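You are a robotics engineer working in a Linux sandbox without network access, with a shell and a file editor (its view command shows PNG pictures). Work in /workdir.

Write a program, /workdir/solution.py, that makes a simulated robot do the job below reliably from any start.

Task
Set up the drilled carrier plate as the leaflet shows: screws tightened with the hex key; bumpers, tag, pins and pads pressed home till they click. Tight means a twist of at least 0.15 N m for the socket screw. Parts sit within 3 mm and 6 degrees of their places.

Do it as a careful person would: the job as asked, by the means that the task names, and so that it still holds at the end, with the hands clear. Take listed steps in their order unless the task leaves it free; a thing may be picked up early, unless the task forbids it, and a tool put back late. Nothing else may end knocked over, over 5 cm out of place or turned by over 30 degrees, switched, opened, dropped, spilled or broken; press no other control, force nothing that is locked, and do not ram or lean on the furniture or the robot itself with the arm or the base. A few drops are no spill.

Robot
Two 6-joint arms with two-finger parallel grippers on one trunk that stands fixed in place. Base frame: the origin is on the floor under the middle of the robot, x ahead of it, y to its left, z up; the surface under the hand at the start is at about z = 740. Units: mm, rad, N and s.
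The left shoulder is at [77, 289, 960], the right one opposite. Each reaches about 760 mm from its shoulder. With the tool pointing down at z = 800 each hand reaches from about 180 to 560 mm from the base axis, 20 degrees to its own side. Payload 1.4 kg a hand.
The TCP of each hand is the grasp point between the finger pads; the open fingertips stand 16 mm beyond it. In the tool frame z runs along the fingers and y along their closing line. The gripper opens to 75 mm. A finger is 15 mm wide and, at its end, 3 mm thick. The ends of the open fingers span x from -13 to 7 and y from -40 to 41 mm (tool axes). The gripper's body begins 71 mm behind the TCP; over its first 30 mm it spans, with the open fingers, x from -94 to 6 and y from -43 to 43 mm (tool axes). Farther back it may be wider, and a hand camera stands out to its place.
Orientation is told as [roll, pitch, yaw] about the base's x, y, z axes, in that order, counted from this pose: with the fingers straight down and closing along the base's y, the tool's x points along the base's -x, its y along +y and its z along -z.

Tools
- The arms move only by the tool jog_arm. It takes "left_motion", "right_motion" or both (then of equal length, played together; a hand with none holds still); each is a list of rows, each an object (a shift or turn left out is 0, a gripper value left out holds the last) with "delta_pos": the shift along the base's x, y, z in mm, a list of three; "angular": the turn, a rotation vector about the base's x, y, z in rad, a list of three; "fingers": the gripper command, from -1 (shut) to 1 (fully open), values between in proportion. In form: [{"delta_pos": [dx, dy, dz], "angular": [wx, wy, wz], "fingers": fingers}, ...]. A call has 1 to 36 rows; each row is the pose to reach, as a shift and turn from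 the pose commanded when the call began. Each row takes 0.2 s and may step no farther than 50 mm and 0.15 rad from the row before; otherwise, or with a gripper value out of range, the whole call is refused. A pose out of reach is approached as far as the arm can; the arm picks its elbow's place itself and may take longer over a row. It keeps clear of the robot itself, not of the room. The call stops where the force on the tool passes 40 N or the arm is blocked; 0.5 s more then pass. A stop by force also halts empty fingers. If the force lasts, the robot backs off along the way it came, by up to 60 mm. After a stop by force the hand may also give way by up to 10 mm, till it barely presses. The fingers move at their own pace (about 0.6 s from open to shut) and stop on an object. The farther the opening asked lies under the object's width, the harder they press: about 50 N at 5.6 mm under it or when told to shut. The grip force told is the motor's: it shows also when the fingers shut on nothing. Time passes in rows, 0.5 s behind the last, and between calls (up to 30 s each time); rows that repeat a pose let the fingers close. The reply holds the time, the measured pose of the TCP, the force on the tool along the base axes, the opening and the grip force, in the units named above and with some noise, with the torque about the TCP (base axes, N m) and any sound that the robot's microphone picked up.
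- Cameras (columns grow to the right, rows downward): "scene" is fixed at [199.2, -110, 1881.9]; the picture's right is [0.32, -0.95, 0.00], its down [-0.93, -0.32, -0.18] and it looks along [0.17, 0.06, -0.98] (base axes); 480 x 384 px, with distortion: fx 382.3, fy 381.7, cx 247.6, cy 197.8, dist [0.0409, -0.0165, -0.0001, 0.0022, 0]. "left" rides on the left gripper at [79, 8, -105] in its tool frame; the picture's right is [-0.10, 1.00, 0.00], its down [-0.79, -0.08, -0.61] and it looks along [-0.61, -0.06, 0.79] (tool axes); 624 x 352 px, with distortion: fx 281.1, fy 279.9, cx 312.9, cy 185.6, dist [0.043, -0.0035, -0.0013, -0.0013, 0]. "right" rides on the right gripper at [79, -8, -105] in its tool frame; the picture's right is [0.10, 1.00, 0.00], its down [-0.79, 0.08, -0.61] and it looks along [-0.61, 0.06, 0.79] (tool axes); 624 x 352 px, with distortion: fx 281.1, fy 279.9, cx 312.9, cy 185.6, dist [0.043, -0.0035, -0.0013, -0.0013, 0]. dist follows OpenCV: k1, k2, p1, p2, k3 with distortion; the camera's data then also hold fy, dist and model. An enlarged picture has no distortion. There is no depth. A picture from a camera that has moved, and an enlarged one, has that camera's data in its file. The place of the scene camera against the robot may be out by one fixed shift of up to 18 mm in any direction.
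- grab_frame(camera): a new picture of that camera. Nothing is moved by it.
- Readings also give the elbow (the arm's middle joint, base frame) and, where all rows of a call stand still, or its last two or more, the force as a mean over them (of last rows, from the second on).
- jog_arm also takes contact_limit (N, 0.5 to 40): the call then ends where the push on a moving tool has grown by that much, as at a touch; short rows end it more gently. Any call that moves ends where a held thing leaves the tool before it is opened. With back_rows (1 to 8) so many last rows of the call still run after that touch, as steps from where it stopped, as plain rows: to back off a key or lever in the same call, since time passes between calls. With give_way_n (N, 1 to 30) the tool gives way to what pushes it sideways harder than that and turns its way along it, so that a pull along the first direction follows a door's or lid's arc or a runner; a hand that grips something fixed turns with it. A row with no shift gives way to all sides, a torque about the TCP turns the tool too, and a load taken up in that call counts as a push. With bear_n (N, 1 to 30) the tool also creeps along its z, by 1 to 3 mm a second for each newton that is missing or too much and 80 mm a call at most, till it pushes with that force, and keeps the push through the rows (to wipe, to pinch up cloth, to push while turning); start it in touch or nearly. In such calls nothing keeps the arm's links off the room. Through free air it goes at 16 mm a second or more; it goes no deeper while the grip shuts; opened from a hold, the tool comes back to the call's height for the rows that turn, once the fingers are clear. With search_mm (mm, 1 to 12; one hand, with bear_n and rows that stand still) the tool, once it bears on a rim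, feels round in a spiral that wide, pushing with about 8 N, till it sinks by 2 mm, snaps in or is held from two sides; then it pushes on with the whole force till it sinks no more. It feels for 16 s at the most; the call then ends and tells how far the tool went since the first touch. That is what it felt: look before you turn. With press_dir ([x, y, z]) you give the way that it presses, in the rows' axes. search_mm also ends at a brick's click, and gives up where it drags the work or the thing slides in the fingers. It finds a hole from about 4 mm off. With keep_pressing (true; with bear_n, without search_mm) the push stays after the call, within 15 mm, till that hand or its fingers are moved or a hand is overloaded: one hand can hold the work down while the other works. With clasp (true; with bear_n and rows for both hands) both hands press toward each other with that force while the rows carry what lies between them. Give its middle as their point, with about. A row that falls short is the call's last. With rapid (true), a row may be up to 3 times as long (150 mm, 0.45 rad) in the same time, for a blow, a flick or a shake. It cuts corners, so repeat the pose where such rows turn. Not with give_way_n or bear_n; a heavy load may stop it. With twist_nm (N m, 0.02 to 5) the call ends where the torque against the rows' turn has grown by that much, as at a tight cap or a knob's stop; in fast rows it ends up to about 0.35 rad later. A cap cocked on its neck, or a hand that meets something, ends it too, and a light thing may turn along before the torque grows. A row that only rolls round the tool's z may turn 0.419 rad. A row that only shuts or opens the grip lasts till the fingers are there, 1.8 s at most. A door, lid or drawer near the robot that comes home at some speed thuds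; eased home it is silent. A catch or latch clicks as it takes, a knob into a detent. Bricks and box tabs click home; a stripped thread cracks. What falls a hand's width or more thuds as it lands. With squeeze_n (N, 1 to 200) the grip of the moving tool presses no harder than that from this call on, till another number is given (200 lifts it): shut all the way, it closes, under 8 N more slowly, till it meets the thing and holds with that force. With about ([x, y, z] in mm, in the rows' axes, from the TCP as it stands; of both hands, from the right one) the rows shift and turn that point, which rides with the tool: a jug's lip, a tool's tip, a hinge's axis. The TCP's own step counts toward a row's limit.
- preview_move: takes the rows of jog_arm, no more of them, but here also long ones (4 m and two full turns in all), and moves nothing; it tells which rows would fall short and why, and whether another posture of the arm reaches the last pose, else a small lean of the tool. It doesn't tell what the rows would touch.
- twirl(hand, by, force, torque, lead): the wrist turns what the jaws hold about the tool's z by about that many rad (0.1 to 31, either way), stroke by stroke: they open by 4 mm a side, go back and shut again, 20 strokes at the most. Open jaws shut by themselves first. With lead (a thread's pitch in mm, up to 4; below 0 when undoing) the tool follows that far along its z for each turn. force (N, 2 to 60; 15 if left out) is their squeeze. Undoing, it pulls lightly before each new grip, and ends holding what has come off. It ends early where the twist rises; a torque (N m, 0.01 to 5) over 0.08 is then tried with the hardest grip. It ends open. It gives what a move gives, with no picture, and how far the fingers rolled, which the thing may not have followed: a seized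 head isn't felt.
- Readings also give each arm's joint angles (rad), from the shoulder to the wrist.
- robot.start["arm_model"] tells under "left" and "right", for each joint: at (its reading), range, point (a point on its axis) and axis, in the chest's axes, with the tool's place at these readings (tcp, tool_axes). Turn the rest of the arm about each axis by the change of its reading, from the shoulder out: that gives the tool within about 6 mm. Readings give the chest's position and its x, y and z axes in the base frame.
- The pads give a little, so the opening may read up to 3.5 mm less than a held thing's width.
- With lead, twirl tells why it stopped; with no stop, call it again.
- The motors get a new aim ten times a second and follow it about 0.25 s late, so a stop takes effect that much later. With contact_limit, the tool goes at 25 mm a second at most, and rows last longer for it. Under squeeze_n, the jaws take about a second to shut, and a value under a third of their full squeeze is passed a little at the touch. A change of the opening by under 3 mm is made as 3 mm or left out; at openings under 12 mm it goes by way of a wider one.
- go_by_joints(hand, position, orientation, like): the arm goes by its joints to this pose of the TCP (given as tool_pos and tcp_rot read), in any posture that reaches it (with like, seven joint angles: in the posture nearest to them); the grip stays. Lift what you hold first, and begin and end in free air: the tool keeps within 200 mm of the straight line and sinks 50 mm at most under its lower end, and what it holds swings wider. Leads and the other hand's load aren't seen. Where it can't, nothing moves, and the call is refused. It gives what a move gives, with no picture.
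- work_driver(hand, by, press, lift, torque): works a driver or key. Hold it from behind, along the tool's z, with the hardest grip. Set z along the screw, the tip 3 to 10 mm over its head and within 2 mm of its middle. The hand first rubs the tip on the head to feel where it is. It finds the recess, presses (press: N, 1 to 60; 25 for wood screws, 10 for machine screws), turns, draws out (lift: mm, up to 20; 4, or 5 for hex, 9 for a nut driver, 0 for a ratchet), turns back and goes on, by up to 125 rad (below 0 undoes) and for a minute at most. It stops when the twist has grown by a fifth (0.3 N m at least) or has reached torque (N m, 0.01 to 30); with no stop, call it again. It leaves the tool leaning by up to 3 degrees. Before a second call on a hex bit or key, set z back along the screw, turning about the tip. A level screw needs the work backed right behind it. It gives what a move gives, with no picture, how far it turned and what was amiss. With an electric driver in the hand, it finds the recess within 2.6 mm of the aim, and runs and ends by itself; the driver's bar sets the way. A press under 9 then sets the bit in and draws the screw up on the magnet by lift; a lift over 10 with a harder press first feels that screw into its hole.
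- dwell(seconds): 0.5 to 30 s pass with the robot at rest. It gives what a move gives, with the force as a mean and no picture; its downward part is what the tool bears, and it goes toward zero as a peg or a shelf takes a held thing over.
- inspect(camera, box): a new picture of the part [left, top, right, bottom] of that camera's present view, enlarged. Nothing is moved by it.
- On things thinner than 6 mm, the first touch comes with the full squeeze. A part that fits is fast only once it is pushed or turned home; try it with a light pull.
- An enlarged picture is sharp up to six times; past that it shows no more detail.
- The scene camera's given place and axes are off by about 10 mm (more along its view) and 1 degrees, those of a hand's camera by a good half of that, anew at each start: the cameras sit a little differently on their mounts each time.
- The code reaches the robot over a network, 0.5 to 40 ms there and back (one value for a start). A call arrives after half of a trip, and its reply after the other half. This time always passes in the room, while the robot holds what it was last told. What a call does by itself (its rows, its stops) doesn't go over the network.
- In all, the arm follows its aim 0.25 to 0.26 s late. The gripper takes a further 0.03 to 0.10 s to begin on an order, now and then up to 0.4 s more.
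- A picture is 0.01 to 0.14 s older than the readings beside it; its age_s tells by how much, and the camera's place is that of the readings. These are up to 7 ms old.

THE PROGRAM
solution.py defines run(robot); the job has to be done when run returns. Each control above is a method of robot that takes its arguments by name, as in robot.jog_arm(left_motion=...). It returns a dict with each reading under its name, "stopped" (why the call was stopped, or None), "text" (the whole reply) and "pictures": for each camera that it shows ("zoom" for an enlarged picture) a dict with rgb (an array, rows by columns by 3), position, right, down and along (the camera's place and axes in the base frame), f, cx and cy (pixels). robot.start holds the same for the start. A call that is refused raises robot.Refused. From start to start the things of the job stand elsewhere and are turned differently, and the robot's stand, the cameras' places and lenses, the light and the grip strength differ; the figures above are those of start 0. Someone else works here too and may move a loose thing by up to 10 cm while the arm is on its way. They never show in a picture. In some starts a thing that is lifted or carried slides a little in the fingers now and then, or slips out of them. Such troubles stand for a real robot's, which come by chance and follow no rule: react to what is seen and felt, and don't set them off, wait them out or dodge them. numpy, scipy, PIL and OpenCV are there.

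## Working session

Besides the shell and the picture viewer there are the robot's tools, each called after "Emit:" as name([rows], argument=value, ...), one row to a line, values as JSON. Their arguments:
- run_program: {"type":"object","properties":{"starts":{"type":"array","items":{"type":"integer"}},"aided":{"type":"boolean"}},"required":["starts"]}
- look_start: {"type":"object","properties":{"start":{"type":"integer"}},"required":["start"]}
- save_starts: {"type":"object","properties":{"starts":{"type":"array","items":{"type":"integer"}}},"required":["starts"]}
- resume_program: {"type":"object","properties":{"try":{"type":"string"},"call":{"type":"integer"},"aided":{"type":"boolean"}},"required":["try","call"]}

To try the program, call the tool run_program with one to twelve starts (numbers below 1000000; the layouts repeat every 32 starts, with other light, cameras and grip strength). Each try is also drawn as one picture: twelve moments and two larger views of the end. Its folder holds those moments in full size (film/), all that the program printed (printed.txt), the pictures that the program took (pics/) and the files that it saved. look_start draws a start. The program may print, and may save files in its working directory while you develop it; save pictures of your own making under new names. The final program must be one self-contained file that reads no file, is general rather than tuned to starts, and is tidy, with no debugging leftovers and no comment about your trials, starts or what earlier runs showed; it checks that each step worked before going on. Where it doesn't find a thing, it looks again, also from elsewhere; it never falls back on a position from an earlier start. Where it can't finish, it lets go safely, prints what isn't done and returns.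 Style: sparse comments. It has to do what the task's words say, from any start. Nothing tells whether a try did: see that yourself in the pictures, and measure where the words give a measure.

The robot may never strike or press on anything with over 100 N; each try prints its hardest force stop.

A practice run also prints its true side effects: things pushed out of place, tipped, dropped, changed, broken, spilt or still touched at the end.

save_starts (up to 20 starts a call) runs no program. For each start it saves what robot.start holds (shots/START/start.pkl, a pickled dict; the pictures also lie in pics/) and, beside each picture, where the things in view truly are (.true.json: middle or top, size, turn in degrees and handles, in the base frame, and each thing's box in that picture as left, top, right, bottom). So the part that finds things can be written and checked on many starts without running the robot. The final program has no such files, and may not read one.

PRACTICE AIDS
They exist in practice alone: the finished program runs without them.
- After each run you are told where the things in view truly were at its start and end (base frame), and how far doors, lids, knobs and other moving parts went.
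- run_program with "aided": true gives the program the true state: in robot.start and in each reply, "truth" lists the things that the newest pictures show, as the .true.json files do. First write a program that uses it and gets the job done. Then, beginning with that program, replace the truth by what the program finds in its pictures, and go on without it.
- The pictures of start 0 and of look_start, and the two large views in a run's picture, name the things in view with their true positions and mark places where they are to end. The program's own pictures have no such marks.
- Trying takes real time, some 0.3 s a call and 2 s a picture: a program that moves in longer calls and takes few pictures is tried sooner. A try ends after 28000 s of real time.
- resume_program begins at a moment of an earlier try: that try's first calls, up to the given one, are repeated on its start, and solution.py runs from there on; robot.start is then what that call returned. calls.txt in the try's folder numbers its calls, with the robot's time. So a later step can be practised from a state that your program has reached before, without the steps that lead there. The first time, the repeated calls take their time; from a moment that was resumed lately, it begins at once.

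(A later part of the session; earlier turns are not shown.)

```bash
cd /workdir; wc -l src/*.py dev/drive.py dev/plan.py dev/mock.py; cat dev/plan.py; cat dev/drive.py; cat solution.py
```

```text
    99 src/a_geom.py
   311 src/b_shapes.py
   186 src/c_vision.py
   315 src/d_arm.py
    69 src/e_plate.py
   247 src/f_world.py
   344 src/g_plan.py
   181 src/h_moves.py
   166 src/i_hands.py
   126 src/j_fit.py
   154 src/k_screws.py
   192 src/l_job.py
    22 dev/drive.py
     3 dev/plan.py
   117 dev/mock.py
  2532 total
SPAN=1150;STRIP=(32,38)
def select(job):
    job.steps=job.steps[:2] if startno()%32 in (0,2,6,12,13,19) else job.steps[2:]
exec(open('/workdir/dev/plan.py').read())
def hook(tag,job,*a):
    if tag in('seat','screws','survey'): checkpoint(job,tag)
    if tag=='survey':
        print('survey',f"t {job.link.reply['t']:.0f}",check_world(job.world,startno()));select(job)
    if tag=='turned' and startno() in STRIP:
        arm,seat,at,turn,still,inside=a
        if still==3 and inside and 'right' in seat.name:
            for T in (.7,1.,1.4):
                for _ in range(2):
                    arm.bear(at(turn,job.offset(arm,seat)[2]),-5*EZ,arm.grip[:3,3],-T*EZ)
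                    turn-=wrap(turn-heading((inv(seat.pose)@arm.pose()@arm.grip)[:3,0]))
                    note('more',T,np.degrees(turn),job.offset(arm,seat),np.array(job.link.reply[arm.name+'_torque']),job.link.heard)
HOOKS.append(hook)
def run(robot):
    job,spy=restore(robot);LIMIT[0]=robot.start['t']+SPAN
    try:
        if job is None: job=Job(spy);job.run()
        else: job.survey=lambda:None;steps=job.steps;lib.make_steps=lambda w:steps;job.run()
    except Abort: print('ABORT')
    finally:
        pickle.dump(LANDS,open('lands.pkl','wb'));print(f"t {spy.t:.0f} calls {spy.n} cpu {time.process_time():.0f}")
import sys
sys.path.insert(0,'/workdir/dev')
from harness import *
exec(open('/workdir/dev/drive.py').read())
```

```bash
cd /workdir; cat src/k_screws.py; cat src/l_job.py
```

```text
# ---------------------------------------------------------------- the screws

PITCH, SCREW_TRAVEL, SOCKET_DEPTH, TIGHT = 1.25, 6.5, 4.0, 0.45


def widest_turn(arm, room, pivot, grasp, cloud):
    """The first and last angle of the longest clockwise turn about the pivot's z that the arm can make with this grasp."""
    tools = pivot @ spins(72) @ grasp
    good = (joint_slack(arm.rough(tools)) > 0.12) & (joint_slack(arm.rough(shift(0, 0, 20) @ tools)) > 0.04)
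    good[good] = room.lack(tools[good], cloud) <= 0
    runs = [np.argmin(np.r_[np.roll(good[::-1], i + 1), False]) for i in range(72)]
    first = int(np.argmax(runs))
    return first * np.pi / 36, (first - runs[first] + 1) * np.pi / 36


def head_grasp(lean):
    """A grasp of a screw's head that keeps the fingers above its underside."""
    R = ry(-lean) @ DOWN
    return frame(R, (-6.25 * max(0, 1 - lean / 0.7), 0, 27.3) - R @ (6, 0, 16))


def turning(arm, pivot, grasp, first, last, sink=0.0):
    """Joint angles that turn the hand about the pivot's z, sinking by so much."""
    return [arm.solve(pivot @ frame(rz(first + s * (last - first)), (0, 0, -s * sink)) @ grasp)
            for s in np.linspace(0, 1, int(abs(last - first) / 0.1) + 2)[1:]]


def key_grasp(lean):
    """A grasp of the key's handle by its ends."""
    R = ry(-lean) @ DOWN
    return frame(R, (KEY_LENGTH - 11) * EZ - R @ (-1.5, 0, 7.5))


def socket(screw_seat):
    x, y, z = screw_seat.local[:3, 3]
    return Seat(screw_seat.world, f'the {screw_seat.name} screw', KEY, x, y, z + SCREW.height - SOCKET_DEPTH, SOCKET_DEPTH, under=screw_seat)


class Screwer(Fitter):
    def screw_height(self, arm, seat, doubt):
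        """Look how high the screw stands over the place where its thread takes."""
        screw = seat.thing
        views = [arm.look() for _ in range(int(doubt > 1))] + [arm.look(around(seat.under.thing, seat.under.pose, 3 + doubt))]
        self.align(arm, seat, views, doubt)
        found = fit(screw.shape, screw.pose, [(views[-1], views[-1].pose)], [0.2, 0.2, doubt, 0.004, 0.004, 1e-3], screw.pose @ shift(0, 0, 29),
                    self.world.blockers(screw), colour='black')
        note('view', views[-1], 'screw', 'screw', found.pose)
        note('screw', found.score, found.count, apply(inv(seat.pose) @ found.pose, (0, 0, 29)) - (0, 0, 29))
        if found.score < 0.3:
            raise Trouble(f'the {seat.name} screw is not seen in its hole')
        return apply(inv(seat.pose), found.pose[:3, 3])[2]

    def stroke(self, arm, screw, grasp, first, span):
        """Pinch the head lightly, turn it, let go and turn back."""
        pivot, sink = screw.pose, span * PITCH / (2 * np.pi)
        arm.line(pivot @ frame(rz(first)) @ grasp, step=8)
        arm.settle(pivot @ frame(rz(first)) @ grasp, 1.4, (0, 0, 14), 2)
        note('at head', apply(inv(pivot) @ arm.pose() @ inv(grasp), (0, 0, 30)) - (0, 0, 30))
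        arm.fingers(0, 6)
        note('pinched', arm.width(), self.link.reply[arm.name + '_finger_force'])
        with contextlib.suppress(Stopped):
            arm.follow(turning(arm, pivot, grasp, first, first - span, sink), learn=0, press=1.0, turn=0.14)
        note('turned', apply(inv(pivot) @ arm.pose() @ inv(grasp), (0, 0, 30)) - (0, 0, 30), arm.width())
        arm.follow([arm.goal], learn=0, width=27)
        reached = first - span + wrap(heading((inv(pivot) @ arm.pose() @ inv(grasp))[:3, 0]) - first + span)
        arm.follow(turning(arm, shift(0, 0, 1.5) @ pivot, grasp, reached, first), turn=0.14)

    def run_down(self, seat):
        """Spin the screw in by hand until a last quarter turn is left for the key."""
        screw, room, options = seat.thing, Room(self.world, seat.thing), []
        for arm, lean in itertools.product(self.arms, np.radians([5, 15, 25, 35, 45])):
            first, last = widest_turn(arm, room, seat.pose @ shift(0, 0, -SCREW_TRAVEL), head_grasp(lean), hand_cloud(arm, 27, stroke=14))
            options.append((min(first - last, 3.4) - 0.5 * lean, arm, head_grasp(lean), first, last))
        _, arm, grasp, first, last = max(options, key=lambda option: option[0])
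        span = min(first - last, 3.4)
        first = (first + last + span) / 2
        note('run down', arm.name, np.degrees([angle(grasp[:3, 2], -EZ), first, span]))
        if span < 0.5:
            raise Trouble(f'there is no room to turn the {seat.name} screw')
        self.travel(arm, shift(0, 0, 14) @ screw.pose @ frame(rz(first)) @ grasp, 27)
        self.screw_height(arm, seat, 2.5)
        arm.line(shift(0, 0, 3) @ screw.pose @ frame(rz(first)) @ grasp, step=8)
        start = self.screw_height(arm, seat, 1.0)
        bias = start if abs(start) < 0.9 else 0
        gaps, patience = [SCREW_TRAVEL + start - bias], int(9 / span) + 2
        while gaps[-1] > 0.4 and (len(gaps) < patience or gaps[-patience] - gaps[-1] > 0.3):
            self.stroke(arm, screw, grasp, first, min(span, 2 * np.pi * (gaps[-1] - 0.3) / PITCH))
            gaps.append(SCREW_TRAVEL + self.screw_height(arm, seat, 1.0) - bias)
            screw.pose = seat.pose @ shift(0, 0, gaps[-1] - SCREW_TRAVEL)
        self.rise(arm)
        note('gaps', np.array(gaps))
        if gaps[-1] > 1.3:
            raise Trouble(f'the {seat.name} screw does not run in')
        seat.local = inv(seat.root) @ screw.pose

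    def take_key(self, key, seats):
        """Draw the key from its block, in the grasp that leaves most room to turn it on the screws."""
        room, options = Room(self.world, key), []
        for arm, lean, flip in itertools.product(self.arms, np.radians([10, 18, 26, 33, 39, 45]), spins(2)):
            grasp = key_grasp(lean)
            take = key.pose @ flip @ grasp
            cost = pose_costs(arm, room, take[None, None], np.array([72]), 3)[0, 0] + reach_cost(arm, shift(0, 0, 12) @ take)
            if np.isfinite(cost):
                spans = [np.subtract(*widest_turn(arm, room, socket(seat).pose, grasp, hand_cloud(arm, 72))) for seat in seats]
                options.append((min(*spans, 2) - 0.2 * cost - lean, Leg(arm, grasp, 72, cost, take)))
        if not options:
            raise Trouble('the hex key is out of reach')
        leg = max(options, key=lambda option: option[0])[1]
        note('key', leg.arm.name, np.degrees(angle(leg.take[:3, 2], -EZ)))
        self.pick(key, leg)
        key.home = False
        self.rise(leg.arm)
        return leg.arm

    def tighten(self, arm, screw_seat):
        """Set the key in the screw and turn it, setting it again as often as needed, till the twist no longer moves it."""
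        seat = socket(screw_seat)
        first, last = widest_turn(arm, Room(self.world, arm.held), seat.pose, inv(arm.grip), hand_cloud(arm, 72))
        turn = first = min(first, (first + last) / 2 + 1.4)
        note('tighten', np.degrees([first, last]))

        def at(turn, height):
            return seat.pose @ frame(rz(turn), (0, 0, height)) @ inv(arm.grip)

        self.travel(arm, at(turn, seat.entry + 14))
        if not (self.sight(arm, seat, 2.0) or self.sight(arm, seat, 5.0)):
            raise Astray(f'{seat.name} is not seen')
        for _ in range(24):
            arm.line(at(turn, seat.entry + 3), step=8)
            self.sight(arm, seat, 1.0)
            arm.settle(at(turn, seat.entry + 3), 0.8, arm.grip[:3, 3], 3)
            note('settled', self.offset(arm, seat))
            arm.line(at(turn, seat.entry - 3), step=3, learn=0)
            note('touch', self.offset(arm, seat))
            begun, still, inside = turn, 0, False
            while still < 3 and turn > last + 0.1 and (inside or begun - turn < 1.2):
                arm.bear(at(turn, self.offset(arm, seat)[2]), -5 * EZ, arm.grip[:3, 3], -TIGHT * EZ)
                step = wrap(turn - heading((inv(seat.pose) @ arm.pose() @ arm.grip)[:3, 0]))
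                turn, still, inside = turn - step, (still + 1) * (step < 0.01), self.offset(arm, seat)[2] < seat.entry - 2
                note('turn', np.degrees(turn), self.offset(arm, seat), np.degrees((inv(seat.pose) @ arm.pose() @ arm.grip)[:2, 2]), np.array(self.link.reply[arm.name + '_torque']), arm.width(), self.link.heard)
            self.sight(arm, seat, 1.0)
            note('seen', self.offset(arm, seat))
            note('hook', 'turned', self, arm, seat, at, turn, still, inside)
            arm.bear(at(turn, self.offset(arm, seat)[2]), 0 * EZ, arm.grip[:3, 3])
            arm.line(at(turn, seat.entry + 6), step=4, learn=0)
            note('out', self.offset(arm, seat))
            if inside and still == 3:
                return
            back = (first - turn) // (np.pi / 3) * np.pi / 3 if inside else first - turn
            arm.follow(turning(arm, shift(0, 0, seat.entry + 6) @ seat.pose, inv(arm.grip), turn, turn + back))
            turn += back
        raise Trouble(f'the key does not get {seat.name} tight')


# ---------------------------------------------------------------- the job

class Job(Screwer):
    def loose(self, *kinds):
        return [thing for thing in self.world.all(*kinds) if not thing.home]

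    def search(self, spot):
        """Look again round the spot, and farther afield if need be, till every loose thing is accounted for."""
        world, views = self.world, []
        spot = np.r_[spot[:2], world.floor(spot[None])[0] + 10]
        for _ in range(3):
            views += self.look_at(spot, views)
        for thing in self.loose(KEY, *PARTS):
            if norm(thing.middle() - spot) < 160 and all(arm.held is not thing for arm in self.arms):
                fills = [colour_fill(world, view, thing.kind, thing.pose) for view in views if world.coverage(view, thing.middle()[None])[0]]
                if fills and max(fills) < 0.3:
                    world.things.remove(thing)
        world.find_missing(views)
        note('search', spot, [kind.name for kind in world.missing()], [(t.kind.name, t.middle(), t.fill) for t in self.loose(KEY, *PARTS) if norm(t.middle() - spot) < 160])
        if world.missing() or any(thing.fill < 0.5 for thing in self.loose(KEY, *PARTS) if norm(thing.middle() - spot) < 160):
            self.stock_take(views)

    def find_plate_again(self):
        world, views = self.world, []
        for _ in range(3):
            views += self.look_at(world.plate[:3, 3], views)
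        found = find_plate(views)
        if found:
            moved = level(found.pose, PLATE_TOP) @ inv(world.plate)
            world.plate = moved @ world.plate
            for thing in world.all(*PARTS):
                thing.pose = moved @ thing.pose if thing.home else thing.pose
        world.things = [thing for thing in world.things if thing.kind is not BLOCK] + (world.find_fixture(views, BLOCK) or world.all(BLOCK))

    def recover(self, trouble):
        """Get the hands clear after a mishap and find out where things now are."""
        self.link.call('dwell', seconds=0.7)
        lost, spot = getattr(trouble, 'thing', None), None
        for arm in self.arms:
            if arm.has_lost():
                lost, arm.held.pose, arm.held = arm.held, arm.pose() @ arm.grip, None
            if not arm.held and self.link.reply[arm.name + '_finger_force'] > 3:
                arm.fingers(min(75, arm.width() + 10))
            if isinstance(trouble, Stopped) and not is_parked(arm):
                spot = arm.pose()[:3, 3]
        for arm in sorted(self.arms, key=lambda arm: arm.held is not None):
            self.park(arm)
        if lost:
            spot = lost.middle()
            self.world.things.remove(lost)
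            for seat in itertools.chain(*self.steps):
                seat.thing = None if seat.thing is lost else seat.thing
        if isinstance(trouble, Astray):
            self.find_plate_again()
        if spot is not None:
            self.search(spot)

    def persist(self, action, *arguments, tries=5):
        for _ in range(tries):
            try:
                action(*arguments)
                return True
            except (Trouble, ValueError, IndexError) as trouble:
                print(f'{trouble}')
                note('trouble', trouble)
                with contextlib.suppress(Trouble):
                    self.recover(trouble)
        for arm in self.arms:
            if arm.held:
                self.put_aside(arm)
        return False

    def put_aside(self, arm):
        """Lay down what the hand holds."""
        thing, room = arm.held, Room(self.world, arm.held)
        legs = [Leg(arm, inv(arm.grip), arm.span, 0)]
        options = [option for pose in resting_poses(self.world, room, thing.kind, thing.kind.rests) for option in setdowns(room, thing.kind, pose, legs)]
        with contextlib.suppress(Trouble):
            if options:
                tool = min(options, key=lambda option: option[0])[2]
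                self.set_down(arm, tool @ arm.grip, tool)

    def follow_route(self, thing, legs):
        """Carry the thing along its legs; False if it comes to sit in the fingers otherwise than planned."""
        for leg in legs:
            if leg.aloft:
                self.hand_over(thing, leg)
            elif leg.take is not None:
                if leg.before:
                    self.set_down(leg.before.arm, leg.leave @ inv(leg.before.grasp), leg.leave)
                self.pick(thing, leg)
            axis = np.outer((0, thing.kind.height), EZ)
            if norm(apply(leg.arm.grip, axis) - apply(inv(leg.grasp), axis), axis=1).max() > 3 + 0.03 * thing.kind.height:
                return False
        return True

    def fetch(self, seats):
        """Get a part for one of these seats into a hand that can fit it; returns the arm, the seat and the tool pose there."""
        kind = seats[0].kind
        if not self.loose(kind):
            self.stock_take([])
        for _ in range(5):
            things = [arm.held for arm in self.arms if arm.held] or sorted(self.loose(kind), key=lambda thing: (
                -self.world.floor(thing.middle()[None])[0], min(norm(thing.middle() - base) for base in BASES.values())))
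            thing, route = next(((thing, route) for thing in things for route in [plan_route(self.world, self.arms, thing, seats)] if route), (None, None))
            if route:
                _, legs, seat, tool = route
                note('=====', seat.name, kind.name, [(l.arm.name, l.aloft, l.width, round(np.degrees(angle(l.take[:3, 2], -EZ)))) for l in legs if l.take is not None], 'lean', np.degrees(angle(tool[:3, 2], -EZ)), route[0], 't', self.link.reply['t'])
                if self.follow_route(thing, legs):
                    return legs[-1].arm, seat, tool
            elif any(arm.held for arm in self.arms):
                self.put_aside(self.arms[self.arms[0].held is None])
            elif not any(self.draw_near(thing) for thing in things):
                break
        raise Trouble(f'no {kind.name} can be brought to its place')

    def draw_near(self, thing):
        return False

    def fit_one(self, seats):
        seat, arm = next((seat for seat in seats if seat.thing), None), None
        if not seat:
            arm, seat, tool = self.fetch(seats)
            self.enter(arm, seat, tool)
            self.press(arm, seat, tool)
        self.confirm(seat, arm)

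    def return_key(self, stand):
        """Stand the key in its block again."""
        if self.loose(KEY) or not self.world.all(KEY):
            arm, _, tool = self.fetch([stand])
            self.enter(arm, stand, tool)
            arm.line(self.aim(arm, stand.pose, tool, -1), step=8, learn=0)
            arm.held.pose, arm.held.home = stand.pose, True
            self.let_go(arm)
            self.rise(arm, 30)
            self.examine(arm, self.world.all(KEY)[0], 2.5)

    def use_key(self, stand, seats):
        """Tighten those of the screws that are not yet tight."""
        arm = next((arm for arm in self.arms if arm.held), None)
        if not arm:
            keys = self.world.all(KEY)
            if not keys or keys[0].pose[2, 2] < 0.97:
                self.return_key(stand)
            arm = self.take_key(self.world.all(KEY)[0], seats)
        for seat in seats:
            if not seat.tight:
                self.tighten(arm, seat)
                seat.tight = True

    def tighten_screws(self, seats):
        seats = [seat for seat in seats if seat.done and self.persist(self.run_down, seat, tries=3)]
        keys, blocks = self.world.all(KEY), self.world.all(BLOCK)
        if seats and keys and blocks:
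            stand = KeyStand(self.world, keys[0])
            self.persist(self.use_key, stand, seats)
            if not self.persist(self.return_key, stand):
                print('Not done: the hex key is not back in its block.')

    def work(self):
        for step in self.steps:
            for kind in dict.fromkeys(seat.kind for seat in step):
                seats = [seat for seat in step if seat.kind is kind and not seat.done and (not seat.under or seat.under.done)]
                while seats:
                    if not self.persist(self.fit_one, seats):
                        seats.remove(next((seat for seat in seats if seat.thing), seats[0]))
                    seats = [seat for seat in seats if not seat.done]
                    note('hook', 'seat', self)
            if step[0].kind is SCREW:
                self.tighten_screws(step)
                note('hook', 'screws', self)

    def run(self):
        try:
            self.survey()
        except Trouble as trouble:
            print(f'Nothing is done: {trouble}.')
            return
        self.steps = make_steps(self.world)
        note('hook', 'survey', self)
        self.work()
        for arm in self.arms:
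            self.persist(self.park, arm, tries=2)
        undone = [f'{seat.kind.name} at {seat.name}' for seat in itertools.chain(*self.steps) if not seat.done or seat.kind is SCREW and not seat.tight]
        print('Not done: ' + ', '.join(undone) + '.' if undone else 'The plate is set up.')


def run(robot):
    Job(robot).run()
```

```bash
cd /workdir; cat src/d_arm.py
```

```text
# ---------------------------------------------------------------- arms

class Trouble(Exception):
    """A step did not work."""


class Stopped(Trouble):
    """A move ended early."""


BASES = {'left': np.array([60.0, 300, 960]), 'right': np.array([60.0, -300, 960])}
UPPER_ARM, FOREARM, FOREARM_RISE = 264.0, np.hypot(245, 60), np.arctan2(60, 245)
JOINT_LOW = np.array([-2.0, -1.536, -1.12, -3.107, -1.536, -2.06])
JOINT_HIGH = np.array([2.0, 2.059, 1.483, -0.035, 1.536, 2.06])
JOINT_AXES = (2, 1, 1, 1, 0, 2)
STIFFNESS = np.array([80.0, 80, 80, 10, 10, 10])
PLAY = np.array([2.2, 0, 0, 0, 1.5, 1.3]) / 1000
FRICTION_LAG = np.array([1.9, 6, 4.5, 4.5, 4.5, 4]) / 1000 + PLAY
MOST_LAG = 0.27
GIVE = np.array([1, 0.75, 0.6, 4.9, 5, 5]) / 1000
SAG = np.array([1.05, 2.5, 6, 4]) / 1000
LINK_MASSES = ((1.47, (0, 0, 132)), (0.98, (122, 0, 54)), (0.47, (0, 0, -55)), (0.4, (0, 0, -5)), (0.6, (0, 0, -80)))
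FLANGE = frame(DOWN, (-44, 0, -166.3))
# Doubt of the reading errors: joint offsets, flex under gravity, twist of the base, twist of the tool.
ERROR_DOUBT = np.r_[[0.04] * 6, 0.0005, 0.0015, 0.002, 0.003, 5, 5, 6, 0.012, 0.012, 0.002, 1.5, 1.5, 2.5, 0.01, 0.01, 0.01]


def links(q):
    frames = [frame(rz(q[0]))]
    for R, p in ((ry(q[1]), (20, 0, 0)), (ry(q[2]), (0, 0, 264)), (ry(q[3]), (245, 0, 60)), (rx(q[4]), (0, 0, -74)),
                 (rz(q[5]), (0, 0, 0))):
        frames.append(frames[-1] @ frame(R, p))
    return frames


def forward(q):
    return links(q)[-1] @ FLANGE


def backward(M):
    """Joint angles for one tool pose or a stack of them, counted from the arm's base."""
    x, z = M[..., :3, 0], M[..., :3, 2]
    w = M[..., :3, 3] - 166.3 * z - 44 * x
    yaw = np.arctan2(w[..., 1], w[..., 0])
    out = np.stack([np.cos(yaw), np.sin(yaw), 0 * yaw], -1)
    side = np.arcsin(np.clip(z[..., 1] * out[..., 0] - z[..., 0] * out[..., 1], -1, 1))
    tilt = np.arctan2((z * out).sum(-1), -z[..., 2])
    r, h = np.hypot(w[..., 0], w[..., 1]) - 20 - 74 * np.sin(tilt), w[..., 2] + 74 * np.cos(tilt)
    d = np.hypot(r, h)
    shoulder = np.pi / 2 - np.arctan2(h, r) - np.arccos(np.clip((UPPER_ARM ** 2 + d * d - FOREARM ** 2) / (2 * UPPER_ARM * d), -1, 1))
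    elbow = np.pi / 2 + FOREARM_RISE - np.arccos(np.clip((UPPER_ARM ** 2 + FOREARM ** 2 - d * d) / (2 * UPPER_ARM * FOREARM), -1, 1))
    ahead = out * np.cos(tilt)[..., None] + EZ * np.sin(tilt)[..., None]
    roll = np.arctan2(-(M[..., :3, 1] * ahead).sum(-1), -(x * ahead).sum(-1))
    return np.stack([yaw, shoulder, elbow, -tilt - shoulder - elbow, side, roll], -1)


def joint_slack(q):
    return np.minimum(q - JOINT_LOW, JOINT_HIGH - q).min(-1)


def joint_torques(q, point, force, torque=(0, 0, 0), upto=6):
    return np.array([(np.cross(point - F[:3, 3], force) / 1000 + torque) @ F[:3, a] * (j < upto)
                     for j, (F, a) in enumerate(zip(links(q), JOINT_AXES))])


def gravity_torques(q):
    frames = links(q)
    moment, mass, torques = np.zeros(3), 0.0, []
    for j in range(5, 0, -1):
        m, p = LINK_MASSES[j - 1]
        moment, mass = moment + m * apply(frames[j], p), mass + m
        lever, axis = moment - mass * frames[j][:3, 3], frames[j][:3, JOINT_AXES[j]]
        torques.append(9.81e-3 * (lever[0] * axis[1] - lever[1] * axis[0]))
    return np.array(torques[:0:-1])


def between(A, B, s):
    return frame(rot(s * rotvec(B[:3, :3] @ A[:3, :3].T)) @ A[:3, :3], (1 - s) * A[:3, 3] + s * B[:3, 3])


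def gap(A, B):
    return norm(A[:3, 3] - B[:3, 3]), norm(rotvec(A[:3, :3] @ B[:3, :3].T))


class Link:
    """The robot, with its latest readings."""

    def __init__(self, robot):
        self.robot, self.reply, self.heard = robot, robot.start, ''

    def call(self, name, **arguments):
        try:
            reply = getattr(self.robot, name)(**arguments)
        except self.robot.Refused as refusal:
            raise Trouble(f'{name} was refused: {refusal}')
        if 'left_tool_pos' in reply:
            self.reply = reply
        self.heard += ' '.join(re.findall('heard:.*', reply['text'].lower()))
        return reply


class Arm:
    """One arm. Poses are true ones in the base frame; joint angles are as the motors read them."""

    def __init__(self, link, name):
        self.link, self.name, self.base = link, name, BASES[name]
        self.mirror = np.array([1, np.sign(self.base[1]), 1])
        self.sent = self.reading()
        self.first = View(link.reply['pictures'][name])
        self.eye = self.mount = inv(self.sent) @ self.first.told
        self.errors, self.local = np.zeros(len(ERROR_DOUBT)), np.eye(4)
        self.goal = self.motors = self.links = self.command = backward(shift(-self.base) @ self.sent)
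        self.side, self.drift, self.skew, self.sightings = np.zeros(6), np.zeros(6), np.zeros(3), []
        self.held = self.grip = self.span = self.wood = None

    def reading(self):
        reply = self.link.reply
        return frame(Rotation.from_euler('xyz', reply[self.name + '_tcp_rot']).as_matrix() @ DOWN, reply[self.name + '_tool_pos'])

    def track(self, reading):
        self.motors = backward(shift(-self.base) @ reading)
        self.links = np.clip(self.links, self.motors - PLAY, self.motors + PLAY)

    def joints(self):
        """Where the links stand, allowing for the play and the give of the gears."""
        return self.links - GIVE * STIFFNESS * (self.command - self.motors)

    def width(self):
        return self.link.reply[self.name + '_grip_width']

    def has_lost(self):
        return self.held is not None and self.width() < max(self.span - 9, 3)

    def hand(self):
        return make_hand(round(self.width() * 2) / 2)

    def model(self, q, errors, torques=None):
        flex = (SAG + errors[6:10]) * (gravity_torques(q) if torques is None else torques)
        return shift(self.base) @ twist(errors[10:16]) @ forward(q + errors[:6] + np.r_[0, flex, 0]) @ twist(errors[16:])

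    def pose(self, q=None):
        return self.local @ self.model(self.joints() if q is None else q, self.errors)

    def rough(self, M):
        """Joint angles for a pose or a stack of poses, leaving out the flex."""
        root = self.local @ shift(self.base) @ twist(self.errors[10:16])
        return backward(inv(root) @ M @ inv(twist(self.errors[16:]))) - self.errors[:6]

    def solve(self, M):
        q = rough = self.rough(M)
        for _ in range(2):
            q = rough - np.r_[0, (SAG + self.errors[6:10]) * gravity_torques(q), 0]
        return q

    def aimed(self, radius, z, bearing, tilt, roll=0.0):
        return frame(rz(bearing) @ ry(-tilt) @ rz(roll) @ DOWN, self.base * (1, 1, 0) + rz(bearing) @ (radius, 0, z))

    def play(self, joints, width=None, **options):
        for start in range(0, len(joints), 36):
            poses = [shift(self.base) @ forward(q) for q in joints[start:start + 36]]
            rows = [{'delta_pos': (M[:3, 3] - self.sent[:3, 3]).tolist(),
                     'angular': rotvec(M[:3, :3] @ self.sent[:3, :3].T).tolist()} for M in poses]
            if width is not None:
                rows[0]['fingers'] = float(np.clip(width / 37.5 - 1, -1, 1))
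            reply = self.link.call('jog_arm', **{self.name + '_motion': rows}, **options)
            self.sent, self.command = poses[-1], joints[start + len(poses) - 1]
            for q in joints[start:start + 36]:
                self.links = np.where(abs(q - self.command) > 0.02, q, self.links)
            self.track(self.reading())
            if reply['stopped'] or 'out of reach' in reply['text']:
                self.sent, self.goal, self.command = self.reading(), self.motors, self.motors
                raise Stopped(reply['stopped'] or 'the arm fell short')

    def glide(self, path, step=35.0, turn=0.12, rest=1, width=None, **options):
        """Command the joints along a path, easing in and out."""
        path = np.array([self.command, *path])
        fine = np.vstack([path[:1]] + [np.linspace(a, b, int(abs(b - a).max() / 0.1) + 2)[1:] for a, b in zip(path, path[1:])])
        poses = [forward(q) for q in fine]
        cost = [max(d / step, a / turn, abs(j).max() / (1.5 * turn), 1e-6)
                for (d, a), j in zip(map(gap, poses, poses[1:]), np.diff(fine, axis=0))]
        along = np.r_[0, np.cumsum(cost)]
        pace = np.ones(1)
        while pace.sum() < along[-1]:
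            count = np.arange(len(pace) + 1)
            pace = np.minimum(1, 0.4 * (1 + np.minimum(count, count[::-1])))
        marks = np.cumsum(pace) / pace.sum() * along[-1]
        rows = np.stack([np.interp(marks, along, column) for column in fine.T], 1)
        self.play([*rows, *[rows[-1]] * rest], width, **options)

    def load(self, q, weight):
        """The joint offsets that carry the held thing."""
        middle = apply(forward(q), apply(self.grip, self.held.shape.middle) if self.held else 14 * EZ)
        return joint_torques(q, middle, weight * EZ) * (1 / STIFFNESS + GIVE)

    def follow(self, path, learn=0.3, press=0.0, **options):
        """Go along a path of joint angles, making up for load and friction; part of the miss is learnt for the next move."""
        rows, start, weight = [], self.joints(), self.held.kind.weight if self.held else 0
        self.drift = self.drift * np.exp(-norm(path[-1] - start) / 0.5)
        for before, q in zip([start, *path], path):
            self.side = np.clip(self.side + (q - before) / 0.002, -1, 1)
            rows.append(q + self.drift + self.side * FRICTION_LAG + self.load(q, weight - press))
        self.glide(rows, **options)
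        self.goal = path[-1]
        note('land', self, start, learn, options)
        self.drift = self.drift + learn * np.clip(self.goal - self.joints(), -0.04, 0.04)

    def line(self, M, step=20.0, **options):
        start = self.pose(self.goal)
        distance, turn = gap(start, M)
        count = int(max(distance / 10, turn / 0.06)) + 1
        path = [self.solve(between(start, M, (i + 1) / count)) for i in range(count)]
        if joint_slack(np.array(path)).min() < 0:
            raise Trouble('a straight move leaves the reach of the arm')
        self.follow(path, step=step, **options)

    def settle(self, M, tolerance=0.5, point=(0, 0, 0), tries=6):
        """Trim the command until this point of the tool stands where pose M puts it."""
        for _ in range(tries):
            miss = (apply(self.pose(), point) - apply(M, point)) * (1, 1, 0.6)
            if norm(miss) < tolerance and gap(self.pose(), M)[1] < 0.012 * max(1, 2 * tolerance):
                break
            self.follow([self.solve(M)], 0.4, step=10)

    def bear(self, M, force, point, torque=(0, 0, 0), step=15.0):
        """Aim at pose M and add the joint offsets that make this point of the tool push with the force."""
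        self.goal = self.solve(M)
        push = joint_torques(self.goal, apply(forward(self.goal), point), force, np.array(torque)) * (1 / STIFFNESS + GIVE)
        push *= min(1, MOST_LAG / max(abs(push).max(), 1e-9))
        self.side = np.clip(self.side + (self.goal + push - self.joints()) / 0.002, -1, 1)
        aim = self.goal + self.drift + self.side * FRICTION_LAG + push
        self.glide([np.clip(aim, JOINT_LOW + 0.02, JOINT_HIGH - 0.02)], step=step, turn=0.08, rest=2)

    def fingers(self, width, squeeze=200):
        self.play([self.command], width, squeeze_n=squeeze)

    def look(self, points=None, least=104):
        """A picture, enlarged to the given points of the room if any."""
        if points is None:
            view = View(self.link.call('grab_frame', camera=self.name)['pictures'][self.name])
        else:
            seen = apply(inv(self.pose() @ self.eye), points)
            seen = np.c_[(seen[:, :2] / np.maximum(seen[:, 2:], 10)).clip(-1.3, 1.3), np.ones(len(seen))]
            uv = cv2.projectPoints(seen, np.zeros(3), np.zeros(3), *self.first.lens)[0][:, 0].clip(0, self.first.size)
            size = self.first.size * min(1, max(least / self.first.size[0], (np.ptp(uv, axis=0) / self.first.size).max()))
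            corner = ((uv.min(0) + uv.max(0) - size) / 2).clip(0, self.first.size - size)
            view = View(self.link.call('inspect', camera=self.name, box=[int(v) for v in (*corner, *(corner + size))])['pictures']['zoom'])
        self.track(shift(-self.skew) @ view.told @ inv(self.mount))
        view.joints, view.motors, view.reading, view.arm, view.hand = self.joints(), self.motors, self.reading(), self, self.hand()
        self.place(view)
        return view

    def place(self, view):
        view.tool = self.pose(view.joints)
        view.pose = view.tool @ self.eye

    def find_fingers(self):
        """Measure where the camera sits on the gripper, from the fingers in its picture."""
        self.link.call('dwell', seconds=0.5)
        view, hand = self.look(), self.hand()
        self.mount = inv(self.reading()) @ view.told
        rough = max((fit(hand, shift(self.mount[:3, 2] * d), [(view, self.mount)], [5, 5, 5, 0.01, 0.01, 0.01], self.mount)
                     for d in (-12, 0, 12)), key=lambda f: f.score)
        if rough.score < 0.65:
            return False
        self.eye = inv(rough.pose) @ self.mount
        shots = [(self.look(apply(self.pose(), box(-5, 5, y - 8, y + 8, -28, 22))), self.mount) for y in (-40, 40)]
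        fine = fit(hand, rough.pose, shots + [(view, self.mount)], [1.5, 1.5, 1.5, 0.008, 0.008, 0.008], search=False)
        self.eye = inv(fine.pose) @ self.mount
        return fine.score > 0.62

    def match_readings(self, views):
        """The poses told with the pictures and with the readings differ by a fixed shift; measure it."""
        A = np.vstack([np.c_[np.eye(3), view.reading[:3, :3]] for view in views] + [0.1 * np.eye(3, 6)])
        x = np.linalg.lstsq(A, np.concatenate([(view.told - view.reading)[:3, 3] for view in views] + [np.zeros(3)]), rcond=None)[0]
        self.skew, self.mount = x[:3], frame(self.mount[:3, :3], x[3:])
        for view in views:
            view.joints = view.joints + backward(shift(-self.base - self.skew) @ view.told @ inv(self.mount)) - view.motors
            self.place(view)

    def viewing(self, spot, R, distance, ray=(0, -0.25, 1)):
        """The tool pose of orientation R from which the camera sees the spot along this ray."""
        camera = frame(R) @ self.eye
        return frame(R, spot - camera[:3, 3] - distance * camera[:3, :3] @ unit(ray))

    def add_sighting(self, view, found, pivot):
        doubt = 3 * found.cov + np.diag(np.square([0.4, 0.4, 0.4, 0.003, 0.003, 0.003]))
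        self.sightings.append((view.joints, gravity_torques(view.joints), inv(view.pose) @ found.pose @ pivot, inv(pivot),
                               np.linalg.inv(np.linalg.cholesky(doubt))))

    def misfit(self, errors, plate):
        misses = []
        for q, torques, seen, pivot, weight in self.sightings:
            D = pivot @ inv(plate) @ self.model(q, errors, torques) @ self.eye @ seen
            miss = weight @ np.r_[D[:3, 3], (D - D.T)[(2, 0, 1), (1, 2, 0)] / 2]
            misses.append(miss / (1 + miss @ miss / 30) ** 0.25 if len(self.sightings) > 3 else miss)
        return np.concatenate(misses + [errors / ERROR_DOUBT])


def calibrate(arms, plate, fixed=False):
    """Fit the arms' reading errors, and unless fixed the plate's place, to all sightings of the plate."""
    count = len(ERROR_DOUBT)

    def moved(x):
        return plate if fixed else plate @ frame(rz(x[-1]), (x[-3], x[-2], 0))

    def misfit(x):
        return np.concatenate([arm.misfit(x[i * count:(i + 1) * count], moved(x)) for i, arm in enumerate(arms)] + [x[-3:] / 50])

    scale = np.r_[np.tile(ERROR_DOUBT, len(arms)), 10, 10, 0.03]
    x = least_squares(misfit, np.r_[np.concatenate([arm.errors for arm in arms]), 0, 0, 0], x_scale=scale, max_nfev=5).x
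    for i, arm in enumerate(arms):
        arm.errors, arm.local = x[i * count:(i + 1) * count], np.eye(4)
    return moved(x)
```

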